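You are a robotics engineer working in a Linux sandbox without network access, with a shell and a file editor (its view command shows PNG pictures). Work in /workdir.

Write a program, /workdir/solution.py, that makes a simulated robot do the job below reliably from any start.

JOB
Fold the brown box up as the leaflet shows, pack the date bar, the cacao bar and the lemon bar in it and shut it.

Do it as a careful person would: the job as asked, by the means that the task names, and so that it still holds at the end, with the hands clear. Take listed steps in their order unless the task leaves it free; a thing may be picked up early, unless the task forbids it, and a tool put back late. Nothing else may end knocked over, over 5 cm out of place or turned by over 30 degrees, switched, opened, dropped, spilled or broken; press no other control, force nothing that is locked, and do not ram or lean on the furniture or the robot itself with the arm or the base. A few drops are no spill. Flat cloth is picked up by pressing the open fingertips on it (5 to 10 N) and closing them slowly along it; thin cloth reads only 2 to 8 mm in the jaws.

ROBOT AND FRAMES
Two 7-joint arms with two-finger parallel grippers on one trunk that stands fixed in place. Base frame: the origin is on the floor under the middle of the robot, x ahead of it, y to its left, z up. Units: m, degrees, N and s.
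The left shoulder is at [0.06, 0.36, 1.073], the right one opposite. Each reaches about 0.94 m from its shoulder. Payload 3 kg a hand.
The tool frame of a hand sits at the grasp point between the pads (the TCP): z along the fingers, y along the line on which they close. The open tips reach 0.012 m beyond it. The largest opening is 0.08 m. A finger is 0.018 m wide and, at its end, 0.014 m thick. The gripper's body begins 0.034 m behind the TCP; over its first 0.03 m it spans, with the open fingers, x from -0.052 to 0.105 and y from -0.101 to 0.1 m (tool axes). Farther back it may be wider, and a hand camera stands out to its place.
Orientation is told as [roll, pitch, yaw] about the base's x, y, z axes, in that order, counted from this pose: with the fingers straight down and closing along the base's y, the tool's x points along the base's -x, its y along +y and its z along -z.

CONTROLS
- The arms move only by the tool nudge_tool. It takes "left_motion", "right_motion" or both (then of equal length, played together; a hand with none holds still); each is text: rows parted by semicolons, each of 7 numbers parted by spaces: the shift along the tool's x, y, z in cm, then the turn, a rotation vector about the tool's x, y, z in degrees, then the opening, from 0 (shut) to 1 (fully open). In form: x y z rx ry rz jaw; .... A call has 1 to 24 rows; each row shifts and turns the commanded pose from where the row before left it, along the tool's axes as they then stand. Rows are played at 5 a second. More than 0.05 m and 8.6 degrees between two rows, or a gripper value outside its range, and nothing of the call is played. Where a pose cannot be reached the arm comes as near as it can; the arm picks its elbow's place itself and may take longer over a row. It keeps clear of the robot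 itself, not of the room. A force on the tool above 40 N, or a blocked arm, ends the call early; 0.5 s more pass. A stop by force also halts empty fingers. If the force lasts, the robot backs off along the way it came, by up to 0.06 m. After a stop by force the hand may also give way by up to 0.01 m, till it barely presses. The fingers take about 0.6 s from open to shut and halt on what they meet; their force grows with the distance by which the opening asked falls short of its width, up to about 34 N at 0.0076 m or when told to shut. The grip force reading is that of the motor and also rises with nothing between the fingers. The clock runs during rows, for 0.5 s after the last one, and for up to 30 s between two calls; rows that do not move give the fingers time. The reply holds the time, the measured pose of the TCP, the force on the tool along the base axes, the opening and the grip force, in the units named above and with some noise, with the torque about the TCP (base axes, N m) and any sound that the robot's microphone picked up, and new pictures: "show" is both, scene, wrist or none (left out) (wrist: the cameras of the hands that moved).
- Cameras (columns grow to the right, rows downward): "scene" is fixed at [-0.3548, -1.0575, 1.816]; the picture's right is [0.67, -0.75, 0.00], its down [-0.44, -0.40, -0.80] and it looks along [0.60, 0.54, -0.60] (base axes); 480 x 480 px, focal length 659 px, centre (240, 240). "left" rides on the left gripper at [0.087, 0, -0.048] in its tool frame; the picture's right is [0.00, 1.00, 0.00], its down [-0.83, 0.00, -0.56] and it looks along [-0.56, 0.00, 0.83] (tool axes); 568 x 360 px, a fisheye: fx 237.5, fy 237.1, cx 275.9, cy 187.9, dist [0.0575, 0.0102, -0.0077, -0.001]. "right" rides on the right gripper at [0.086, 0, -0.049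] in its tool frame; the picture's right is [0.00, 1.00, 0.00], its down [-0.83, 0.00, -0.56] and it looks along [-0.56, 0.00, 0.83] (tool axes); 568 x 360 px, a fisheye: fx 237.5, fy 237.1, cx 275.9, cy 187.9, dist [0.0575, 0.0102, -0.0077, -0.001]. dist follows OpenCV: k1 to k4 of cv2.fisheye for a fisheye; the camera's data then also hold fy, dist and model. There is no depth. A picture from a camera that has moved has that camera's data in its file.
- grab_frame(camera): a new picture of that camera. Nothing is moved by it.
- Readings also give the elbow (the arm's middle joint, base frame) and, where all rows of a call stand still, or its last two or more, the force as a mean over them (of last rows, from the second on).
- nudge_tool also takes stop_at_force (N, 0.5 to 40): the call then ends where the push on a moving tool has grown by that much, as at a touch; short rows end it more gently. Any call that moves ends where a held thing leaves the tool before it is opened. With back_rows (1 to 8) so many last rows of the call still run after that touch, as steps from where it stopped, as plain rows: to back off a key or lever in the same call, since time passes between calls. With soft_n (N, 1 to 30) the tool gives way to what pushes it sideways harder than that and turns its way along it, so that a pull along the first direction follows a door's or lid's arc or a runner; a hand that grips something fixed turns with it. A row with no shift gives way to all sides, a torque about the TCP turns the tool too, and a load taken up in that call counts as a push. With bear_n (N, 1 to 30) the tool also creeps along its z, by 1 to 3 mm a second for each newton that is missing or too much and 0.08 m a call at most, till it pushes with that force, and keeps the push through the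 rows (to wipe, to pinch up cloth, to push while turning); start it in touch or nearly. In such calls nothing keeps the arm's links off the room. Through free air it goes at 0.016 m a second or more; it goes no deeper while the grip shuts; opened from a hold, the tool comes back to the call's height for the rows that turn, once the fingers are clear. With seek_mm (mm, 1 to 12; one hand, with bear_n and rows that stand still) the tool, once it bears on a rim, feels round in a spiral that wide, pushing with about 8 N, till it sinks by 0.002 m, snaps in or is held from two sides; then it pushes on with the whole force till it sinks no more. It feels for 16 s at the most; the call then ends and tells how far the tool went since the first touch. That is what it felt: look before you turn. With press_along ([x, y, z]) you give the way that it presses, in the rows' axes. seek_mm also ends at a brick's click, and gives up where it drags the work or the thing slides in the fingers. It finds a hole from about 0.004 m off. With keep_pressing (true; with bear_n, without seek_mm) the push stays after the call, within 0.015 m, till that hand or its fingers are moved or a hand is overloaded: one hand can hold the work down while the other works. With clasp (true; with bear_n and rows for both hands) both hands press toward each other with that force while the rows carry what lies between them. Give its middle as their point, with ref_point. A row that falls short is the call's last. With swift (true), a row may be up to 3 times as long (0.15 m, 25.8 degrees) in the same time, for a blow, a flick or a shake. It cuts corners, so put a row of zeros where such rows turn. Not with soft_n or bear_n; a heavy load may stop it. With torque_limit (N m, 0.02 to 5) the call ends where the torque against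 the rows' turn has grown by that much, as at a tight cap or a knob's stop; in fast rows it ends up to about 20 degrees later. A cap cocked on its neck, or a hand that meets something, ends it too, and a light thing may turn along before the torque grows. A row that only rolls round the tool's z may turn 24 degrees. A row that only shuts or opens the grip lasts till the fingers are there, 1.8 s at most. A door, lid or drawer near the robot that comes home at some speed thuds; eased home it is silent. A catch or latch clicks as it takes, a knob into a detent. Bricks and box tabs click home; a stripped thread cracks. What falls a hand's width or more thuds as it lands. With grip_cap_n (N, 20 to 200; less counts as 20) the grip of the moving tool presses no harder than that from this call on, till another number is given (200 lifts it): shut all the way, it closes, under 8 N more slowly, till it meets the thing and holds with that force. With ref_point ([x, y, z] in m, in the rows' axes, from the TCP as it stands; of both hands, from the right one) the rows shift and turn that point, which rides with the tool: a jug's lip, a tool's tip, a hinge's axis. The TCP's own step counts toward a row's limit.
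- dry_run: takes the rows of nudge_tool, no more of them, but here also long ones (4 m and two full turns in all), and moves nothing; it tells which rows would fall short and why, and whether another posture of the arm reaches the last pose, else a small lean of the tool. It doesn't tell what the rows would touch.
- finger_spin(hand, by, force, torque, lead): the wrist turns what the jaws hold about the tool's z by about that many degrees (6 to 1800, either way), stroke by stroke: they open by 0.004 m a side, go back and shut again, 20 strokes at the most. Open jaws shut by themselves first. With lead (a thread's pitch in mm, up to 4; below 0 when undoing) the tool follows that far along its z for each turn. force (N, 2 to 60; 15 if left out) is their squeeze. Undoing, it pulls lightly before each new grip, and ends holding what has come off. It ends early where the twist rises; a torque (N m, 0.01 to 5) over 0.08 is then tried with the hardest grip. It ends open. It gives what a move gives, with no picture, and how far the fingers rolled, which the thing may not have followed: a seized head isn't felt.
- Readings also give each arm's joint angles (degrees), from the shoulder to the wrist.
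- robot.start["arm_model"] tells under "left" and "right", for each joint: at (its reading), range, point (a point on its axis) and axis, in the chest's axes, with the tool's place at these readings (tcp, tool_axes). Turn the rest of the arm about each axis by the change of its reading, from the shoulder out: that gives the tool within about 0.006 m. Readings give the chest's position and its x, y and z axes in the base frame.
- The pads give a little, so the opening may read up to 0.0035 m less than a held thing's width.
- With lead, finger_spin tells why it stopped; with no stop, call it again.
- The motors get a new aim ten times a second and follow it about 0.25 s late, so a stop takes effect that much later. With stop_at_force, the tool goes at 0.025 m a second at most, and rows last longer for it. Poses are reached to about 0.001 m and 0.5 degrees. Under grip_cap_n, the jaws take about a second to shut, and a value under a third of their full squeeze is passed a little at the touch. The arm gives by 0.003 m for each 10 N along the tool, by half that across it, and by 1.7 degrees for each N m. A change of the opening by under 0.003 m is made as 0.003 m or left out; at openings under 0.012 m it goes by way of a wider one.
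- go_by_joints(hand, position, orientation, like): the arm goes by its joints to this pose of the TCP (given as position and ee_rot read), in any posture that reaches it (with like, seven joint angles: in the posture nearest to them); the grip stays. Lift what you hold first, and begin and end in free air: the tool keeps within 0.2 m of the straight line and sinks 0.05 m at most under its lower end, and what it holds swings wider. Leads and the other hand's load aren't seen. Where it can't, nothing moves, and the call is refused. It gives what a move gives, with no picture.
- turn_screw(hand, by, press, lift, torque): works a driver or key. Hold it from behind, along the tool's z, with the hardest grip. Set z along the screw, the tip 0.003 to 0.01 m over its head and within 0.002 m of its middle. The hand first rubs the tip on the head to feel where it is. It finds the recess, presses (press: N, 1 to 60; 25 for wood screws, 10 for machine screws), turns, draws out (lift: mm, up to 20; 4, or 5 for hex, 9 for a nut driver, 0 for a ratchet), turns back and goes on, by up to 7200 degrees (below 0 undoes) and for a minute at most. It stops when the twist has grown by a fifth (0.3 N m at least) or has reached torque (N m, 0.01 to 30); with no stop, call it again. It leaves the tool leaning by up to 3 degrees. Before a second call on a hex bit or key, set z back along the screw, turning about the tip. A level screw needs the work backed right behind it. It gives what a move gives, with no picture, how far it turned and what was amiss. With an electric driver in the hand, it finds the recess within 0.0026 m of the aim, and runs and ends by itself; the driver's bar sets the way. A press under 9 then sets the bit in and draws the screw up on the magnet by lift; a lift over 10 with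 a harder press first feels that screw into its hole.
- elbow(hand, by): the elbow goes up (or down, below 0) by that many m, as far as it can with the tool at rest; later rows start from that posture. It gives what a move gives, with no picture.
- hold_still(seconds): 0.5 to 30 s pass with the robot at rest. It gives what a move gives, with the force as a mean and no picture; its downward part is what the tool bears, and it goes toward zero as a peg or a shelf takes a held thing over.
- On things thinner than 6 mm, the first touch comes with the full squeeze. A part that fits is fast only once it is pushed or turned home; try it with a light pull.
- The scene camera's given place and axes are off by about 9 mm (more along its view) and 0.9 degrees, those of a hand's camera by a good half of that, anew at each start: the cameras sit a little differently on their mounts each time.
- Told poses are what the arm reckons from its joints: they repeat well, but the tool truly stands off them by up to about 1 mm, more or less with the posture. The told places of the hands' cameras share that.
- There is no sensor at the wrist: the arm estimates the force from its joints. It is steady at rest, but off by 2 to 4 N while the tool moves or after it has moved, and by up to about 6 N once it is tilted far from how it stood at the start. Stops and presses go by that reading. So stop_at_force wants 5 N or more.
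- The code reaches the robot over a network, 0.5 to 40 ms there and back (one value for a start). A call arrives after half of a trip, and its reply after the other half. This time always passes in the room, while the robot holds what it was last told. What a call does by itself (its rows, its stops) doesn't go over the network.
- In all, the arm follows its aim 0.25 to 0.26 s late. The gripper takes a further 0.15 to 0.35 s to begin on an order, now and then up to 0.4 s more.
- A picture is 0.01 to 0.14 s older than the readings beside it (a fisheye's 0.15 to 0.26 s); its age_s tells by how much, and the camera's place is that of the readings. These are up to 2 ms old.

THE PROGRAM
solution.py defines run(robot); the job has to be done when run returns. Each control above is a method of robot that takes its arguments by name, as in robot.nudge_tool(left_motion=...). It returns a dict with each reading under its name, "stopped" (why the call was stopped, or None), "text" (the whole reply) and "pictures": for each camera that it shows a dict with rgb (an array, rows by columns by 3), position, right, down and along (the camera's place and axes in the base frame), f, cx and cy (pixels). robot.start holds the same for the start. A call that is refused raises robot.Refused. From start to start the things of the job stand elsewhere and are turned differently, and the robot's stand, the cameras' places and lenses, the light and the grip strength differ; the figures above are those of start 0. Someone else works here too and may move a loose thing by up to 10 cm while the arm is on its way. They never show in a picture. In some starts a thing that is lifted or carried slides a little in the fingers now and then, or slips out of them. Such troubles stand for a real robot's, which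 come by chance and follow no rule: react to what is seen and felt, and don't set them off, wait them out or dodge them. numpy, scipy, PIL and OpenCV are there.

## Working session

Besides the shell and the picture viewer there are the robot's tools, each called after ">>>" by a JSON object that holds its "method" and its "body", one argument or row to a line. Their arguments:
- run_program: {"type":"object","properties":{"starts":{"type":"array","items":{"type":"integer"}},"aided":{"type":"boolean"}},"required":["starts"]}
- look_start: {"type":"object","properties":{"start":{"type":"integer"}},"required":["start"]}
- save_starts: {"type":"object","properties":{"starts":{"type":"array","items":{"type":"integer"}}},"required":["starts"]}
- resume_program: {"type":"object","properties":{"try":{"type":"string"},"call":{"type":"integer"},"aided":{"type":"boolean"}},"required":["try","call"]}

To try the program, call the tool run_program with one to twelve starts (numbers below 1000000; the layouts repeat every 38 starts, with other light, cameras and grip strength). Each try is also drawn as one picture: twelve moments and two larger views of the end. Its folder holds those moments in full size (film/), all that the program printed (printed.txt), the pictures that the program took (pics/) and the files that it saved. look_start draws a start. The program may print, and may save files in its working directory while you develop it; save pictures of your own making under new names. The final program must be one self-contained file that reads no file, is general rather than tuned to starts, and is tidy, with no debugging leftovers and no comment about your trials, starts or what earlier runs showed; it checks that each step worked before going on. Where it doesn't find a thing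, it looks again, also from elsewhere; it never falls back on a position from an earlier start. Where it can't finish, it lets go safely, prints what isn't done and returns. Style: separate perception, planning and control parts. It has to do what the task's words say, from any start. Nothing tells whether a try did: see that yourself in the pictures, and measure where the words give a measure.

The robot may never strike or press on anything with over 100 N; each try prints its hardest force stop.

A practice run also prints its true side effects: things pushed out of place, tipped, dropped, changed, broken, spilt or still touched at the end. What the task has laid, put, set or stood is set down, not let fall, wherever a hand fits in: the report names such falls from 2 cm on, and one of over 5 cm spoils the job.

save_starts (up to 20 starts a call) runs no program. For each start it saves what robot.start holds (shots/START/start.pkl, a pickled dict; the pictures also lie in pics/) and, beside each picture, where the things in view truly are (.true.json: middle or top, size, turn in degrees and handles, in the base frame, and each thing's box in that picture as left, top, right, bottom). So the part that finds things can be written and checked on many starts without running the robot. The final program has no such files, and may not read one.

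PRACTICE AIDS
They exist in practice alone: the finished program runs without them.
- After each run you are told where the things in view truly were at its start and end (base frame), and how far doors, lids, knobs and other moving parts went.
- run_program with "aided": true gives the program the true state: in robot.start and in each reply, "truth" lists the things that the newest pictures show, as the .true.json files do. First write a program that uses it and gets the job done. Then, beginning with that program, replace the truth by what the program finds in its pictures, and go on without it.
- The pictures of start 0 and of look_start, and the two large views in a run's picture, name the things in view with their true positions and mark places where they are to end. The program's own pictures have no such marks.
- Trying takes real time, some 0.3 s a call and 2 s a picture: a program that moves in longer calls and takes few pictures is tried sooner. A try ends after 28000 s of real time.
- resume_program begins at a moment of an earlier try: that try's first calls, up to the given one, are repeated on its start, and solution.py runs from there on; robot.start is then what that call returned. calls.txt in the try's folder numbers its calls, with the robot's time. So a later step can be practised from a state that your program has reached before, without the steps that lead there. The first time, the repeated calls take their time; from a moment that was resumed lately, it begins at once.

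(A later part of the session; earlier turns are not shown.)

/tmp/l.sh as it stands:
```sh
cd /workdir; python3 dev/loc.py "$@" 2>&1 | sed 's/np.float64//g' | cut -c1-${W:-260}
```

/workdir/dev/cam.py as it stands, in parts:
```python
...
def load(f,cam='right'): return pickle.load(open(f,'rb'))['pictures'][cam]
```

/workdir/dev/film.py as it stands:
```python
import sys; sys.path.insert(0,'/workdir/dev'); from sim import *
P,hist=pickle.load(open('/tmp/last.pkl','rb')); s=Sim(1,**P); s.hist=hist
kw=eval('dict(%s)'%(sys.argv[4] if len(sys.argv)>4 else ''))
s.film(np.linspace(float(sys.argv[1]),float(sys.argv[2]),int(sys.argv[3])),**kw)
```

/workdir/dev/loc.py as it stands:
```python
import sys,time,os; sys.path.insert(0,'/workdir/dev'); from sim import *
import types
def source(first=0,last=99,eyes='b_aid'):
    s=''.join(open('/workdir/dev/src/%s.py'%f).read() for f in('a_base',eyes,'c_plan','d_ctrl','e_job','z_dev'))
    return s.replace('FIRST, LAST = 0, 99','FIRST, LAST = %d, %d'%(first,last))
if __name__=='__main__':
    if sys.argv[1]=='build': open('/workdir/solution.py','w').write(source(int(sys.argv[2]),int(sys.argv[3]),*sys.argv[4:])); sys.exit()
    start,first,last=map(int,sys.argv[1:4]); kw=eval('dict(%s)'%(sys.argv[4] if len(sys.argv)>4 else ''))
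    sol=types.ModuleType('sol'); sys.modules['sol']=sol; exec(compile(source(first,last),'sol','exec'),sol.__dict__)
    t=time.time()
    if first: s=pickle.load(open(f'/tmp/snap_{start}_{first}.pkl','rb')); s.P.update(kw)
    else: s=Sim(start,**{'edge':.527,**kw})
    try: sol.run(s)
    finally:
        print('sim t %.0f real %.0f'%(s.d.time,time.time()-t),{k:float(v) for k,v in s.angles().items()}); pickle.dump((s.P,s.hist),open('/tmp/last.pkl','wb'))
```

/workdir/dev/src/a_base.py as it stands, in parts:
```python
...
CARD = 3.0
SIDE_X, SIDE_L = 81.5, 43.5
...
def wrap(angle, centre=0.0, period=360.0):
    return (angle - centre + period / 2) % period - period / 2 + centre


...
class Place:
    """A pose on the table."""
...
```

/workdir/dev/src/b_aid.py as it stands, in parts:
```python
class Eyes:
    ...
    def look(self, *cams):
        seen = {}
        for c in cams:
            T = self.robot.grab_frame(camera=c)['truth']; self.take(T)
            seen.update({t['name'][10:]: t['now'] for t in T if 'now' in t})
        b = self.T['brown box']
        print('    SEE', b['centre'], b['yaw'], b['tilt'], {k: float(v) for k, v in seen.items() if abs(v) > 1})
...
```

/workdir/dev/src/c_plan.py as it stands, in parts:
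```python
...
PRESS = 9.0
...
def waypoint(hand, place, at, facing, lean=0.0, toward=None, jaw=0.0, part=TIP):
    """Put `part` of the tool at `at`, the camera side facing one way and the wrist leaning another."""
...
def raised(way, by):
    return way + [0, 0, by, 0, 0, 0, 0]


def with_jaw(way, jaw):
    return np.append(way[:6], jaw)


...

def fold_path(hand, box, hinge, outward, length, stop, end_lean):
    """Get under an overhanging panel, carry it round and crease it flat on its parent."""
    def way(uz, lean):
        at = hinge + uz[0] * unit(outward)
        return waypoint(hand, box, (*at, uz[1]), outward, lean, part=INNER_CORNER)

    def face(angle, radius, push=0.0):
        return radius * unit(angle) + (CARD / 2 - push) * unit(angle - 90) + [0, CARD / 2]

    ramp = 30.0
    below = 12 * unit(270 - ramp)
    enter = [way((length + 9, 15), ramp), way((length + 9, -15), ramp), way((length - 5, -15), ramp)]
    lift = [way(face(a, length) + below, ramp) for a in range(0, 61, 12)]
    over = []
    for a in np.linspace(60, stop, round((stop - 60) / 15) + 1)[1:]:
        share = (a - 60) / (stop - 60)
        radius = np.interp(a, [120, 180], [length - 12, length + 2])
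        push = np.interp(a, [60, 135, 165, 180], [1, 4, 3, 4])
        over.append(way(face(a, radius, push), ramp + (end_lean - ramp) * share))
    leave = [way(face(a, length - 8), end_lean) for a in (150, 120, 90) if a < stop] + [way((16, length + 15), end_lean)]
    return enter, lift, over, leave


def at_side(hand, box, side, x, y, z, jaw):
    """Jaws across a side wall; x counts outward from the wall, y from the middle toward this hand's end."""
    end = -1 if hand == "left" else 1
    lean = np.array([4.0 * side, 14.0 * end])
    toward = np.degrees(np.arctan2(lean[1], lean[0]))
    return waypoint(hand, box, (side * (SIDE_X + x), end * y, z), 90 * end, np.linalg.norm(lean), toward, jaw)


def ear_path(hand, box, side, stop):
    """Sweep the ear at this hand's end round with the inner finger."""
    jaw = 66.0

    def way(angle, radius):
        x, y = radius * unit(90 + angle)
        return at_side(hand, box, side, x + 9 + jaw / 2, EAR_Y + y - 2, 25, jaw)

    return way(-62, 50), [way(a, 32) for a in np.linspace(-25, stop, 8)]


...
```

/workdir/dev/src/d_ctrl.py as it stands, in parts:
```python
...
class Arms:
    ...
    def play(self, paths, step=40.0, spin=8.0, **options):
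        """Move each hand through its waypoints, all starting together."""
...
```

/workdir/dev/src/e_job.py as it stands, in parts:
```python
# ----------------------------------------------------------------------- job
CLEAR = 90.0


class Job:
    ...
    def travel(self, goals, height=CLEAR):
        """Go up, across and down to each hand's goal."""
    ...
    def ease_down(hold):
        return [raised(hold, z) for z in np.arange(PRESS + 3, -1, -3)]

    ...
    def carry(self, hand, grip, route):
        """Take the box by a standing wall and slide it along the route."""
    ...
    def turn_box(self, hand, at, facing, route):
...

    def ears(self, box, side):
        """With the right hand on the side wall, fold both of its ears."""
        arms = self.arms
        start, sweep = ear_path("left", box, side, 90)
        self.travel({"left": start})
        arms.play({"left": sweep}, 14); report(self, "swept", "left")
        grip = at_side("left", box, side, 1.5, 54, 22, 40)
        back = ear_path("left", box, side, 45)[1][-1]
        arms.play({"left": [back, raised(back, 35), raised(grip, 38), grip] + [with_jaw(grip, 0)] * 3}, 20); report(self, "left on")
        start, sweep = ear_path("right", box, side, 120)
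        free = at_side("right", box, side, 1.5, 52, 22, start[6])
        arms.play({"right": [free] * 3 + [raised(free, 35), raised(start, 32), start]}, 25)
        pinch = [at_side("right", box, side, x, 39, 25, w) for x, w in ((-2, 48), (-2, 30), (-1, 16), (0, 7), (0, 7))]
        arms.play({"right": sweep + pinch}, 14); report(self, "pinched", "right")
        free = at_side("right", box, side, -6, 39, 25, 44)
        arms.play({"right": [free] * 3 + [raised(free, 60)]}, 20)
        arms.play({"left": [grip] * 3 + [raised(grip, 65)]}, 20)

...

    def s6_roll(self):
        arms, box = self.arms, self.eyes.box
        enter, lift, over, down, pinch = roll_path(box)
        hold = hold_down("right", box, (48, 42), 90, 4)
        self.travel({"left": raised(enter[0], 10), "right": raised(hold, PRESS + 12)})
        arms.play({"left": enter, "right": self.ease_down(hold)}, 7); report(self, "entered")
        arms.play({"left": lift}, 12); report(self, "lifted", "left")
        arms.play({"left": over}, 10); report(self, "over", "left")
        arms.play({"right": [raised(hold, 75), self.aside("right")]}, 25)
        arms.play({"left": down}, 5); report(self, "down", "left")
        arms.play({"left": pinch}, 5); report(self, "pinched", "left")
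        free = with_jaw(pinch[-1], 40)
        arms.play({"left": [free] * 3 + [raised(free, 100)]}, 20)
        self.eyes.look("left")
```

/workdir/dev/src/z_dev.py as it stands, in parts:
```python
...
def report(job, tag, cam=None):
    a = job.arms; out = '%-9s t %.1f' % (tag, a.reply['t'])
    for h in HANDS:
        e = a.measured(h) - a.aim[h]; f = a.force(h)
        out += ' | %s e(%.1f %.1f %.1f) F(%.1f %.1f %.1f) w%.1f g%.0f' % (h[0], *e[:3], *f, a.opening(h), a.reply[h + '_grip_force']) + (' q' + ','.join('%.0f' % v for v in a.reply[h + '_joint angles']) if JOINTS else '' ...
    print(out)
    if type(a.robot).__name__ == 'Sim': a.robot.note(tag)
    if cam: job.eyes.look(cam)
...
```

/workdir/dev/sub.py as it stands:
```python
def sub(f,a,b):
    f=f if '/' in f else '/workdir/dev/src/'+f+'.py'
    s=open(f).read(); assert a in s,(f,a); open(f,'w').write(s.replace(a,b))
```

View /workdir/dev/v/a.png

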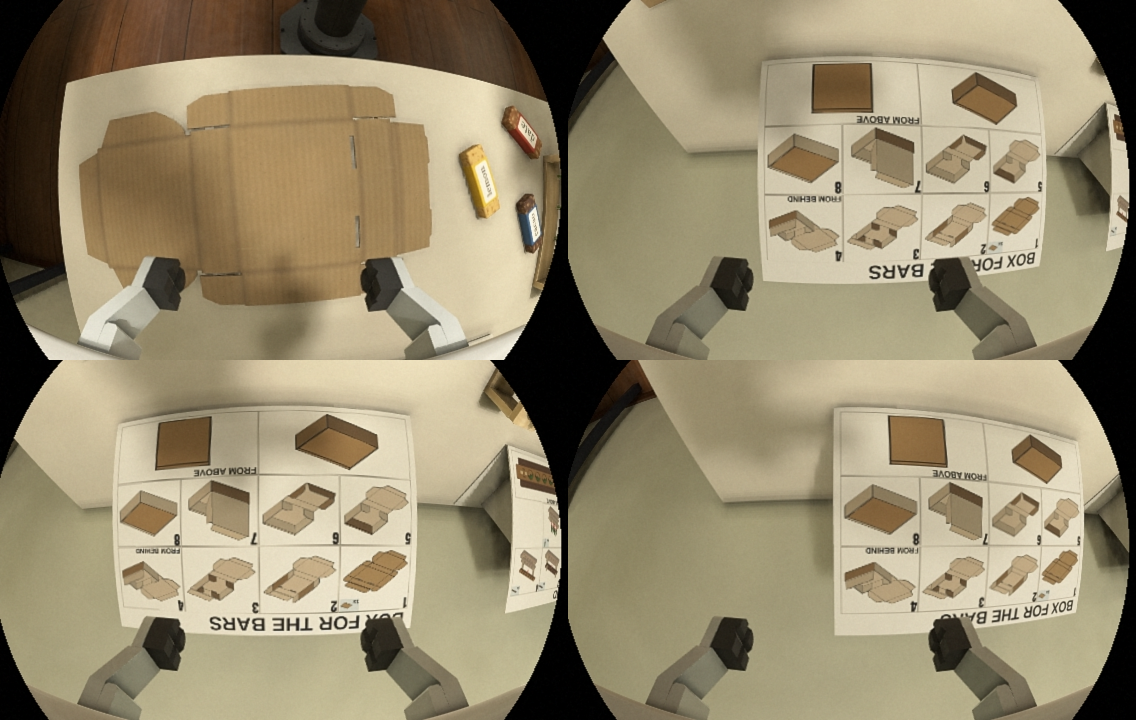

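```bash
cd /workdir; cat dev/sub.py; python3 - <<'E'
import sys; sys.path.insert(0,'dev')
from sub import sub
import re
s=open('dev/src/e_job.py').read()
i=s.index('    def ears(self, box, side):'); j=s.index('    def s6_roll')
s=s[:i]+'''    def move_box(self, goal):
        """Slide the box to a new place by its right side wall."""
        box = self.eyes.box
        self.turn_box("right", (SIDE_X, 20), 90, [Place(*goal.xy, wrap(goal.yaw, box.yaw))])

    def s4_back_ears(self):
        arms = self.arms
        self.move_box(Place(self.eyes.edge + 100, self.lane, 180))
        box = self.eyes.box
        hold = hold_wide("left", box, (0, -143), -90)
        for side in (1, -1):
            start, sweep = ear_path("right", box, side, 120)
            if side > 0:
                self.travel({"right": start, "left": raised(hold, PRESS + 12)})
                arms.play({"left": self.ease_down(hold)})
            else:
                self.travel({"right": start})
            pinch = [at_side("right", box, side, x, 39, 25, w) for x, w in ((-2, 48), (-2, 30), (-1, 16), (0, 7), (0, 7))]
            arms.play({"right": sweep + pinch}, 14); report(self, "pinched", "right")
            free = at_side("right", box, side, -6, 39, 25, 50)
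            arms.play({"right": [free] * 3 + [raised(free, 60)]}, 20)

    def s5_front_ears(self):
        arms, box = self.arms, self.eyes.box
        hold = hold_wide("right", box, (0, 150), 90)
        for side in (1, -1):
            start, sweep = ear_path("left", box, side, 90)
            if side > 0:
                self.travel({"left": start, "right": raised(hold, PRESS + 12)})
                arms.play({"right": self.ease_down(hold)})
            else:
                self.travel({"left": start})
            arms.play({"left": sweep}, 14); report(self, "swept", "left")
            back = ear_path("left", box, side, 45)[1][-1]
            arms.play({"left": [back, raised(back, 60)]}, 20)
        self.eyes.look("left")

'''+s[j:]
open('dev/src/e_job.py','w').write(s)
sub('c_plan','''def fold_path(''','''def hold_wide(hand, box, at, facing):
    """Open fingers bearing on flat card, so that it cannot turn either."""
    return waypoint(hand, box, (*at, CARD - PRESS), facing, jaw=80)


def fold_path(''')
sub('c_plan','way(a, 32) for a in np.linspace(-25, stop, 8)','way(a, 29) for a in np.linspace(-35, stop, 9)')
E
bash /tmp/l.sh 1 0 5
```

```text
def sub(f,a,b):
    f=f if '/' in f else '/workdir/dev/src/'+f+'.py'
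    s=open(f).read(); assert a in s,(f,a); open(f,'w').write(s.replace(a,b))
== s0_drag
dragged   t 6.9 | l e(0.0 0.0 -0.1) F(0.2 1.2 0.5) w81.1 g9 | r e(3.9 0.3 6.3) F(4.3 0.2 8.9) w80.0 g0
    SEE [(0.6175), (-0.1632), (0.7415)] 175.6 0.0 {}
== s1_side
   -- hand gap (9,) arm gap (158, 7.9, (6, 4), '18,6,10,130,-1,43,-59', '15,15,1,122,0,42,17') touch {} maxF 9
entered   t 15.5 | l e(-0.1 0.2 -0.3) F(-0.9 1.0 0.3) w-2.2 g20 | r e(0.8 0.2 9.2) F(-3.2 -1.1 15.7) w-2.1 g20
lifted    t 17.2 | l e(-2.3 1.4 -1.5) F(-4.7 2.3 -0.5) w-2.3 g20 | r e(3.2 0.1 9.3) F(1.3 -0.9 14.4) w-2.3 g20
over      t 18.7 | l e(-2.5 -1.2 0.9) F(-6.0 -0.2 3.4) w-2.2 g20 | r e(3.3 0.1 9.3) F(1.3 -1.0 14.7) w-2.3 g20
    SEE [(0.6254), (-0.1639), (0.7415)] 173.9 0.0 {'right side': 129.3}
== s2_turn
   -- hand gap (30, 18.5, 'left_body', 'right_body') arm gap (49, 18.3, (6, 4), '57,47,-14,102,-38,13,81', '-6,43,17,109,4,32,-107') touch {} maxF 15
gripped   t 25.3 | l e(0.0 0.0 -0.1) F(-0.0 -0.9 -1.3) w-2.2 g20 | r e(0.5 -0.1 0.8) F(0.8 -0.1 1.2) w3.0 g32
carried   t 28.6 | l e(0.0 0.0 -0.1) F(-0.2 -1.0 -1.2) w-2.2 g20 | r e(0.1 -0.1 0.8) F(-1.7 -0.4 1.7) w3.0 g32
    SEE [(0.5341), (-0.1902), (0.7415)] -90.3 0.0 {'right side': 66.9}
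== s3_side
   -- hand gap (9,) arm gap (46, 21.1, (6, 4), '39,22,2,123,-30,22,31', '2,25,13,124,3,31,-85') touch {} maxF 13
entered   t 36.8 | l e(-0.1 0.1 -0.2) F(0.3 0.6 -0.0) w-2.2 g20 | r e(0.8 0.1 9.3) F(-1.9 -0.7 16.7) w-2.1 g20
lifted    t 38.5 | l e(-0.5 2.5 -0.9) F(-0.8 5.2 -0.4) w-2.3 g20 | r e(1.2 -0.6 9.3) F(-1.4 -1.8 16.5) w-2.1 g20
over      t 40.0 | l e(1.0 4.9 1.9) F(0.0 10.5 5.7) w-2.3 g20 | r e(1.8 -1.1 9.3) F(-0.5 -3.0 16.2) w-2.2 g20
    SEE [(0.5348), (-0.193), (0.7415)] -89.2 0.0 {'right side': 66.9, 'left side': 131.5, 'left front ear': -1.9, 'left back ear': -2.0}
== s4_back_ears
   -- hand gap (58, 39.7, 'left_block', 'right_block') arm gap (52, 39.5, (6, 4), '27,43,21,113,30,8,-78', '2,33,10,129,0,15,-78') touch {} maxF 16
gripped   t 47.0 | l e(0.0 0.0 -0.1) F(0.6 -0.8 -0.9) w-2.2 g20 | r e(0.4 0.5 1.3) F(-0.2 0.5 4.0) w3.0 g32
carried   t 50.1 | l e(0.0 0.0 -0.1) F(0.5 -0.8 -0.7) w-2.2 g20 | r e(0.5 -0.3 1.2) F(-0.8 -1.7 2.2) w3.0 g32
    SEE [(0.6373), (-0.199), (0.7415)] 179.7 0.0 {'right side': 66.9, 'left side': 68.1}
pinched   t 60.0 | l e(2.3 0.1 9.3) F(0.6 1.2 14.0) w80.0 g0 | r e(0.1 -0.0 -0.0) F(0.5 0.3 0.4) w8.6 g22
    SEE [(0.6714), (-0.1825), (0.7416)] -168.5 0.1 {'right side': 66.9, 'left side': 68.1, 'right back ear': 1.1}
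pinched   t 68.4 | l e(1.8 -0.3 9.3) F(0.1 1.2 14.4) w80.0 g0 | r e(0.1 0.1 0.1) F(-1.1 0.2 -0.1) w7.3 g20
    SEE [(0.6734), (-0.1811), (0.7416)] -167.4 0.1 {'right side': 66.9, 'left side': 68.1, 'right back ear': 1.1}
== s5_front_ears
   -- hand gap (9,) arm gap (61, 67.1, (6, 4), '34,55,1,82,-2,41,-53', '10,46,-2,94,24,43,-99') touch {} maxF 15
swept     t 77.3 | l e(-1.0 -0.1 -0.3) F(-2.2 0.5 1.1) w67.8 g3 | r e(2.5 -0.1 9.4) F(0.8 -0.2 14.5) w80.0 g0
    SEE [(0.6988), (-0.185), (0.7416)] -174.9 0.0 {'right side': 98.5, 'left side': 68.1, 'right back ear': 1.1}
  > left hand NEAR LIMIT: row 6 short by 0.004 m 0.2 deg q [ 26.  82.   9.  22.   4.  69. -52.]
  > left hand NEAR LIMIT: row 1 short by 0.030 m 2.6 deg q [ 23.  83.  12.  22.   2.  67. -54.]
  > left hand NEAR LIMIT: row 1 short by 0.030 m 2.5 deg q [ 23.  87.  13.  22.   0.  64. -54.]
swept     t 84.3 | l e(-2.0 2.1 -0.0) F(0.8 0.5 -0.6) w67.6 g21 | r e(2.4 0.1 9.4) F(0.6 0.1 14.5) w80.0 g0
    SEE [(0.6999), (-0.1852), (0.7415)] -175.3 0.0 {'right side': 66.9, 'left side': 77.1, 'left front ear': 3.2, 'right back ear': 1.1}
    SEE [(0.6998), (-0.1853), (0.7415)] -175.3 0.0 {'right side': 66.9, 'left side': 68.1, 'right back ear': 1.1}
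   -- hand gap (9,) arm gap (77, 76.9, (6, 4), '40,47,4,98,4,20,-38', '8,46,-6,101,8,32,-104') touch {} maxF 14
sim t 86 real 33 {'right side': 66.9, 'left side': 68.1, 'right front ear': 0.2, 'left front ear': -0.0, 'right back ear': 1.1, 'left back ear': -0.0, 'front wall': 0.0, 'wall top': -0.0, 'inner wall': -0.0, 'back wall': -0.0, 'lid': 0.0, 'right lid wing': 0.1
```

```bash
cd /workdir; python3 dev/film.py 55 60 8 "az=0,el=55,span=0.45,centre=(.63,-.2,.77)"
```

```text
(no output)
```

View /workdir/dev/v/f.png

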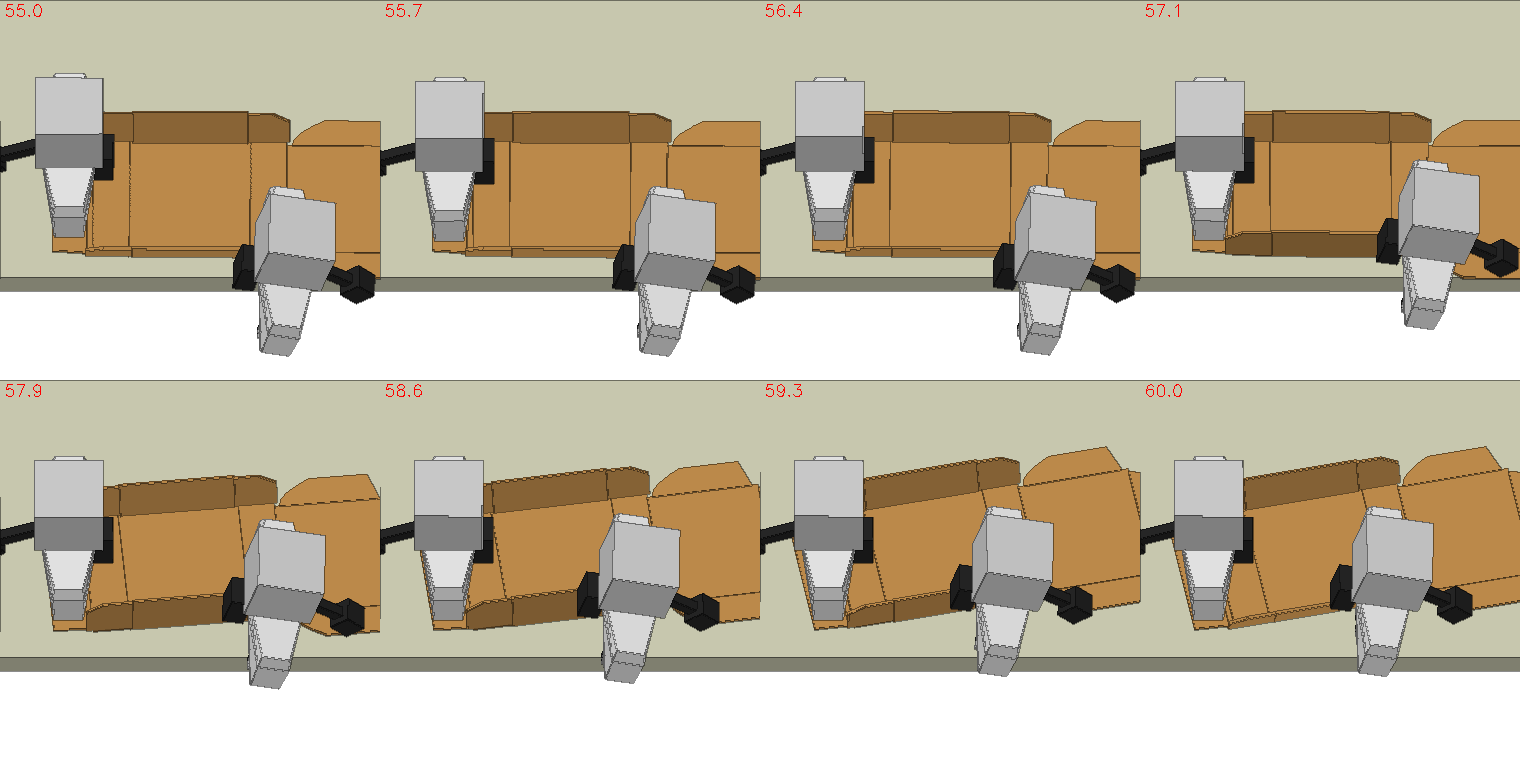

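```bash
cd /workdir; python3 - <<'E'
import sys; sys.path.insert(0,'dev')
from sub import sub
s=open('dev/src/e_job.py').read()
i=s.index('    def s4_back_ears'); j=s.index('    def s6_roll')
s=s[:i]+'''    def ears(self, box, side):
        """With the right hand on the side wall, fold both of its ears."""
        arms = self.arms
        start, sweep = ear_path("left", box, side, 90)
        self.travel({"left": start})
        arms.play({"left": sweep}, 14); report(self, "swept", "left")
        grip = at_side("left", box, side, 1.5, 54, 22, 40)
        back = ear_path("left", box, side, 45)[1][-1]
        arms.play({"left": [back, raised(back, 35), raised(grip, 38), grip] + [with_jaw(grip, 0)] * 3}, 20); report(self, "left on")
        start, sweep = ear_path("right", box, side, 120)
        free = at_side("right", box, side, 1.5, 52, 22, start[6])
        arms.play({"right": [free] * 3 + [raised(free, 35), raised(start, 32), start]}, 25)
        pinch = [at_side("right", box, side, x, 39, 25, w) for x, w in ((-2, 48), (-2, 30), (-1, 16), (0, 7), (0, 7))]
        arms.play({"right": sweep + pinch}, 14); report(self, "pinched", "right")
        free = at_side("right", box, side, -6, 39, 25, 44)
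        arms.play({"right": [free] * 3 + [raised(free, 60)]}, 20)
        arms.play({"left": [grip] * 3 + [raised(grip, 65)]}, 20)

    def s4_ears(self):
        box = self.eyes.box
        goal = Place(self.eyes.edge + 45, self.lane, wrap(EYAW, box.yaw))
        self.carry("right", at_side("right", box, 1, 1.5, 52, 22, 60), [goal])
        self.ears(goal, 1)
        self.eyes.look("right", "left")

    def s5_ears(self):
        box = self.eyes.box
        grip = at_side("right", box, -1, 1.5, 52, 22, 60)
        self.travel({"right": grip, "left": raised(ear_path("left", box, -1, 90)[0], 70)})
        self.arms.play({"right": [with_jaw(grip, 0)] * 3}); report(self, "gripped")
        self.ears(box, -1)
        self.eyes.look("right", "left")

'''+s[j:]
open('dev/src/e_job.py','w').write(s)
sub('c_plan','way(a, 29) for a in np.linspace(-35, stop, 9)','way(a, 32) for a in np.linspace(-25, stop, 8)')
sub('e_job','CLEAR = 90.0','CLEAR = 90.0\nimport os; EYAW=float(os.environ.get("EYAW",180))')
E
EYAW=180 bash /tmp/l.sh 1 4 5 | grep -E "gap|LIMIT|SEE" > /tmp/a1 & EYAW=165 bash /tmp/l.sh 1 4 5 | grep -E "gap|LIMIT|SEE"; wait; echo; cat /tmp/a1; cat dev/gap.py dev/kin.py
```

```text
    SEE [(0.5724), (-0.1998), (0.7417)] 164.6 0.3 {'right side': 86.2, 'left side': 68.1, 'right front ear': 114.8}
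    SEE [(0.573), (-0.1982), (0.7415)] 165.5 0.0 {'right side': 86.1, 'left side': 68.1, 'right front ear': 59.3, 'right back ear': 173.1}
    SEE [(0.5796), (-0.2013), (0.7415)] 164.2 0.0 {'right side': 67.1, 'left side': 68.1, 'right front ear': 59.2, 'right back ear': 93.1}
   -- hand gap (18, 64.3, 'left_block', 'right_block') arm gap (21, 63.9, (5, 4), '37,42,9,108,11,19,-71', '5,22,18,145,59,2,-112') touch {} maxF 15
  > left hand NEAR LIMIT: row 6 short by 0.010 m 0.6 deg q [ 33.  81.   9.  21.   6.  75. -72.]
  > left hand NEAR LIMIT: row 1 short by 0.050 m 5.2 deg q [ 31.  82.  13.  21.   1.  73. -74.]
  > left hand NEAR LIMIT: row 1 short by 0.050 m 5.2 deg q [ 30.  82.  14.  21.   0.  72. -74.]
  > left hand NEAR LIMIT: row 1 short by 0.051 m 5.3 deg q [ 30.  84.  14.  21.   0.  71. -74.]
  > left hand NEAR LIMIT: row 1 short by 0.052 m 5.1 deg q [ 30.  87.  14.  21.   0.  68. -75.]
    SEE [(0.5795), (-0.2018), (0.7415)] 164.7 0.0 {'right side': 67.1, 'left side': 86.1, 'right front ear': 59.2, 'right back ear': 93.1}
  > left hand NEAR LIMIT: row 1 short by 0.008 m 0.5 deg q [ 33.  87.  14.  20.   0.  72. -72.]
    SEE [(0.5768), (-0.1989), (0.7415)] 164.2 0.0 {'right side': 67.1, 'left side': 86.3, 'right front ear': 59.2, 'right back ear': 93.1, 'left back ear': 177.7}
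  > left hand NEAR LIMIT: row 1 short by 0.005 m 0.3 deg q [ 34.  87.  14.  21.   0.  71. -71.]
    SEE [(0.5686), (-0.1986), (0.7415)] 165.3 0.0 {'right side': 67.1, 'left side': 68.2, 'right front ear': 59.2, 'right back ear': 93.1, 'left back ear': 94.1}
   -- hand gap (18, 89.5, 'left_block', 'right_block') arm gap (41, 68.9, (5, 4), '36,38,8,102,11,31,-71', '13,13,3,144,39,15,-94') touch {} maxF 14

    SEE [(0.5724), (-0.1998), (0.7416)] 179.6 0.2 {'right side': 86.1, 'left side': 68.1, 'right front ear': 114.9}
    SEE [(0.5725), (-0.198), (0.7415)] -179.5 0.0 {'right side': 86.0, 'left side': 68.1, 'right front ear': 59.3, 'right back ear': 175.9}
    SEE [(0.5796), (-0.1998), (0.7415)] 179.2 0.0 {'right side': 67.1, 'left side': 68.1, 'right front ear': 59.2, 'right back ear': 93.1}
   -- hand gap (18, 64.1, 'left_block', 'right_block') arm gap (11, 65.1, (6, 4), '41,42,7,109,5,15,-47', '0,22,16,144,46,8,-119') touch {} maxF 15
  > left hand NEAR LIMIT: row 7 short by 0.011 m 0.8 deg q [ 28.  76.  10.  31.   4.  69. -62.]
  > left hand NEAR LIMIT: row 1 short by 0.011 m 0.8 deg q [ 28.  76.  12.  31.   3.  69. -61.]
  > left hand NEAR LIMIT: row 1 short by 0.012 m 0.8 deg q [ 27.  77.  14.  31.   0.  69. -61.]
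  > left hand NEAR LIMIT: row 1 short by 0.013 m 0.9 deg q [ 27.  78.  14.  31.   0.  67. -61.]
  > left hand NEAR LIMIT: row 1 short by 0.013 m 0.8 deg q [ 27.  82.  14.  31.   0.  64. -62.]
    SEE [(0.5801), (-0.2005), (0.7415)] 179.5 0.0 {'right side': 67.1, 'left side': 86.1, 'right front ear': 59.2, 'left front ear': 112.9, 'right back ear': 93.1}
    SEE [(0.5794), (-0.1988), (0.7415)] 178.7 0.0 {'right side': 67.1, 'left side': 86.0, 'right front ear': 59.2, 'left front ear': 58.2, 'right back ear': 93.1, 'left back ear': 175.1}
    SEE [(0.5729), (-0.2005), (0.7415)] -180.0 0.0 {'right side': 67.1, 'left side': 68.3, 'right front ear': 59.2, 'left front ear': 58.2, 'right back ear': 93.1, 'left back ear': 93.1}
   -- hand gap (18, 85.3, 'left_block', 'right_block') arm gap (36, 68.7, (6, 4), '38,36,8,106,6,25,-50', '5,14,8,142,32,20,-106') touch {} maxF 3
import sys; sys.path.insert(0,'/workdir/dev'); from sim import *
s=Sim(1)
def gaps(ql,qr):
    q={'left':np.radians(ql),'right':np.radians(qr)}
    for h in H:
        p,R,_,_=fk(h,q[h]); a=s.m.jnt_qposadr[s.m.body(h).jntadr[0]]; s.d.qpos[a:a+7]=np.r_[p,Rot.from_matrix(R).as_quat(scalar_first=True)]
    mujoco.mj_forward(s.m,s.d)
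    hg=min((round(mujoco.mj_geomDistance(s.m,s.d,a,b,0.2,None)*1000),s.m.geom(a).name,s.m.geom(b).name) for a in s.hg['left'] for b in s.hg['right'])
    A,B=capsules('left',q['left']),capsules('right',q['right'])
    ag=sorted((round(capdist([a],[b])*1000),i,j) for i,a in enumerate(A) for j,b in enumerate(B))[:2]
    return hg,ag
if __name__=='__main__':
    for t,a,b in [('limit',(40,48,4,96,-30,27,64),(-11,44,23,109,-3,32,-103)),('limit',(53,58,-3,78,-12,26,35),(-19,40,20,118,6,24,-97)),('ok',(30,48,16,99,-3,26,-48),(-9,34,19,129,-16,17,-68)),('ok',(34,52,13,94,-7,28,-42),(-12,34,21,130,-17,18,-68))]: print(t,gaps(a,b))
import numpy as np
from scipy.spatial.transform import Rotation as Rot
LO=np.radians([-164,-99,-164,6,-164,-33,-209.]); HI=np.radians([164,99,164,174,164,179,119.])
def zero(h):
    s=1 if h=='right' else -1
    S=np.array([0.06,-0.36*s,1.073])
    P=S+np.array([[0,0,0],[0,0,0],[0,0,.316],[.0825,0,.316],[0,0,.7],[0,0,.7],[-.088,0,.7]])
    A=np.array([[0,0,s],[0,1,0],[0,0,s],[0,1,0],[0,0,s],[0,1,0],[0,0,s]],float)
    return P,A,S+[-.088,0,.907],np.eye(3)
Z={h:zero(h) for h in('left','right')}
def rodr(a,t):
    K=np.array([[0,-a[2],a[1]],[a[2],0,-a[0]],[-a[1],a[0],0]]); return np.eye(3)+np.sin(t)*K+(1-np.cos(t))*K@K
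def fk(h,q):
    P,A,tcp,R0=Z[h]; R=np.eye(3); t=np.zeros(3); ps=[];ax=[];Ts=[]
    for i in range(7):
        ps.append(R@P[i]+t); ax.append(R@A[i]); Q=rodr(A[i],q[i]); t=R@(P[i]-Q@P[i])+t; R=R@Q; Ts.append((R,t))
    p=R@tcp+t; ps=np.array(ps); ax=np.array(ax)
    J=np.vstack([np.cross(ax,p-ps).T,ax.T])
    return p,R@R0,J,Ts
def ik(h,q,p,R,it=30,bias=0.02):
    q=q.copy(); w=np.array([1,1,1,.3,.3,.3])
    for k in range(it):
        pc,Rc,J,_=fk(h,q); e=np.r_[p-pc,Rot.from_matrix(R@Rc.T).as_rotvec()]
        if k and np.abs(e).max()<1e-6: break
        Jw=J*w[:,None]; lam=1e-5+0.02*np.linalg.norm(e*w)**1.
        lam=min(lam,2e-3)
        free=np.ones(7)
        for _ in range(3):
            Jf=Jw*free; Ji=Jf.T@np.linalg.inv(Jf@Jf.T+lam*np.eye(6)); dq=Ji@(e*w)
            if k==0:
                g=np.zeros(7); g[2]=-q[2]*bias; g[4]=-q[4]*bias*.3
                dq+=(np.eye(7)-Ji@Jf)@g*free
            bad=((q+dq<LO)|(q+dq>HI))&(free>0)
            if not bad.any(): break
            free[bad]=0
        m=np.abs(dq).max()
        if m>0.2: dq*=0.2/m
        q=np.clip(q+dq,LO,HI)
    pc,Rc,J,_=fk(h,q)
    return q,np.linalg.norm(p-pc),np.degrees(Rot.from_matrix(R@Rc.T).magnitude())
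if __name__=='__main__':
    import pickle
    np.set_printoptions(precision=4,suppress=True,linewidth=160)
    d=pickle.load(open('/workdir/shots/0/start.pkl','rb'))
    for h in Z:
        m=d['arm_model'][h]; p,R,J,_=fk(h,np.radians(m['at'])); print(p-[0,0,1.073]-m['tcp'],'\n',R.T-m['tool_axes'],'\n',np.abs(J[3:].T-m['axis']).max())
    from lib1 import *
    d=pickle.load(open('/workdir/shots/1/start.pkl','rb'))
    Rb=rot('z',176); o=np.array([.642,-.163,.74])
    q=np.radians(d['left_joint angles']); q,e,er=ik('left',q,o+Rb@[-.03,-.06,.015],Rb@frame([0,0,-1],[0,-1,0]),200)
    print(np.degrees(q),e,er); J=fk('left',q)[2]
    C=J@np.diag(1/np.array([600,600,600,600,250,150,50.]))@J.T
    print(C[:3,:3]@[-8,7.7,29.8]*1000,'measured 2.5 -1.8 18.3'); print(C[:3,:3]*1000,np.degrees(np.diag(C)[3:]))
    q=np.radians(d['right_joint angles']);J=fk('right',q)[2];C=J@np.diag(1/np.array([600,600,600,600,250,150,50.]))@J.T;print(C[:3,:3]*1000,np.degrees(np.diag(C)[3:]))
```

```bash
cd /workdir; cat > dev/lay.py <<'E'
import json,numpy as np
def layout(k):
    T={}
    for c in['scene','right','left']:
        for t in json.load(open(f'/workdir/shots/{k}/pics/000_{c}.true.json'))['things']: T.setdefault(t['name'],t)
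    return T
if __name__=='__main__':
  for k in range(38):
    T=layout(k); b=T['brown box']; pts=[]
    for n in('date','cacao','lemon'):
        if n+' bar' not in T: continue
        t=T[n+' bar']; a=np.radians(t['yaw']); R=np.array([[np.cos(a),-np.sin(a)],[np.sin(a),np.cos(a)]])
        pts+=[R@[x,y]+np.array(t['centre'][:2])*1000 for x in(-17,17) for y in np.linspace(-47.5,47.5,5)]
    pts=np.array(pts)
    lim=[pts[pts[:,0]<X][:,1].min() if (pts[:,0]<X).any() else 999 for X in(620,680,740,999)]
    oth=min([t['centre'][1]*1000-max(t.get('size',[0])[:2])*500 for n,t in T.items() if 'brown' not in n and ' bar' not in n and 'centre' in t] or [999])
    print(k,'box %d %d %d'%(b['centre'][0]*1000,b['centre'][1]*1000,b['yaw']%360),'bars minY',np.round(lim).astype(int),'other',round(oth),[ '%d,%d,%d'%(T[n+' bar']['centre'][0]*1000,T[n+' bar']['centre'][1]*1000,T[n+' bar']['yaw']) for n in('date','cacao','lemon') if n+' bar' in T])
E
python3 dev/lay.py
```

```text
0 box 694 -196 168 bars minY [158  91  35  35] other 169 ['584,208,-11', '698,83,39', '734,194,77']
1 box 642 -163 176 bars minY [106  84  80  80] other 266 ['613,154,143', '695,129,174', '808,141,-93']
2 box 679 -195 190 bars minY [81 67 37 37] other 266 ['604,109,53', '699,87,9', '816,107,55']
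3 box 736 -271 151 bars minY [-41 -42 -42 -42] other 119 ['596,132,150', '810,29,3', '609,6,179']
4 box 693 -174 157 bars minY [72 72 11 -9] other 69 ['615,105,111', '739,27,-111', '846,40,-31']
5 box 661 -70 201 bars minY [91 91 91 91] other 269 ['581,140,176', '737,201,-140', '613,265,-60']
6 box 687 -125 188 bars minY [186  70  70  70] other 316 ['588,235,34', '818,144,149', '701,98,104']
7 box 678 -197 197 bars minY [7 7 7 7] other 169 ['577,57,29', '733,74,-79', '852,159,53']
8 box 713 -129 198 bars minY [999 109  43  22] other 169 ['659,159,-159', '788,49,-103', '912,134,139']
9 box 666 -173 182 bars minY [82 82 71 71] other 169 ['617,122,123', '859,130,46', '734,106,115']
10 box 704 -184 179 bars minY [71 60 60  0] other 266 ['647,110,160', '816,47,40', '747,190,-13']
11 box 741 -163 19 bars minY [204 175 175  88] other 269 ['849,137,-32', '628,210,-114', '851,260,-100']
12 box 712 -254 165 bars minY [ 51  23   7 -30] other 119 ['612,65,-126', '824,116,7', '785,4,67']
13 box 722 -226 167 bars minY [-57 -63 -63 -63] other 69 ['597,-35,76', '870,85,-105', '717,2,-170']
14 box 652 -187 193 bars minY [29 29 29 29] other 169 ['594,78,-149', '709,186,173', '779,78,0']
15 box 717 -181 181 bars minY [999  50  50  50] other 266 ['681,100,-169', '723,197,85', '856,143,23']
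16 box 640 -278 172 bars minY [-24 -46 -46 -46] other 69 ['623,4,21', '686,106,-66', '834,48,36']
17 box 695 -200 170 bars minY [-4 -4 -4 -4] other 266 ['569,45,-173', '766,127,132', '661,141,-167']
18 box 710 -234 181 bars minY [-22 -24 -24 -25] other 69 ['574,28,-10', '681,22,-45', '831,7,-70']
19 box 642 -173 183 bars minY [94 50 50 50] other 169 ['815,136,-36', '638,212,73', '629,100,-161']
20 box 658 -118 199 bars minY [220 117 108 108] other 316 ['629,230,-144', '687,131,-97', '786,245,118']
21 box 722 -177 185 bars minY [19 19 19 19] other 169 ['592,68,-173', '726,96,82', '823,192,-164']
22 box 695 -185 173 bars minY [-12 -12 -12 -12] other 169 ['603,156,90', '783,100,-157', '595,38,-15']
23 box 668 -127 192 bars minY [74 74 21 21] other 169 ['613,122,180', '771,177,92', '776,44,97']
24 box 671 -198 158 bars minY [135  68  56  56] other 266 ['587,185,23', '790,188,171', '693,106,-22']
25 box 694 -221 184 bars minY [999 999 -16 -16] other 119 ['715,141,-177', '780,11,103', '857,118,29']
26 box 698 -225 184 bars minY [ 84 -14 -14 -14] other 119 ['605,133,147', '747,153,119', '680,22,116']
27 box 698 -285 18 bars minY [168  78  78  32] other 169 ['611,204,-64', '803,82,20', '675,110,110']
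28 box 675 -139 172 bars minY [161 152  58  34] other 169 ['665,169,80', '762,66,70', '769,190,7']
29 box 671 -227 183 bars minY [54 54 10 10] other 169 ['635,196,-116', '736,60,152', '592,98,50']
30 box 710 -83 180 bars minY [999 202 160 -21] other 169 ['725,188,54', '863,28,5', '806,106,180']
31 box 677 -190 162 bars minY [-15 -25 -25 -53] other 166 ['619,25,-17', '805,88,78', '806,-6,-41']
32 box 697 -259 341 bars minY [102  82  63  63] other 216 ['610,131,32', '865,111,104', '722,112,-8']
33 box 702 -223 175 bars minY [999 -54 -54 -54] other 69 ['893,84,-59', '681,68,-83', '698,-20,-68']
34 box 720 -237 185 bars minY [-50 -65 -65 -65] other 166 ['608,-34,72', '778,115,-82', '763,-42,83']
35 box 691 -288 160 bars minY [-61 -61 -61 -61] other 69 ['612,-12,148', '763,19,116', '871,51,-175']
36 box 668 -150 191 bars minY [116 116  94  93] other 316 ['756,111,89', '605,166,158', '713,239,98']
37 box 693 -139 213 bars minY [38 23 23 23] other 169 ['611,66,-129', '712,155,-22', '867,188,-70']
```

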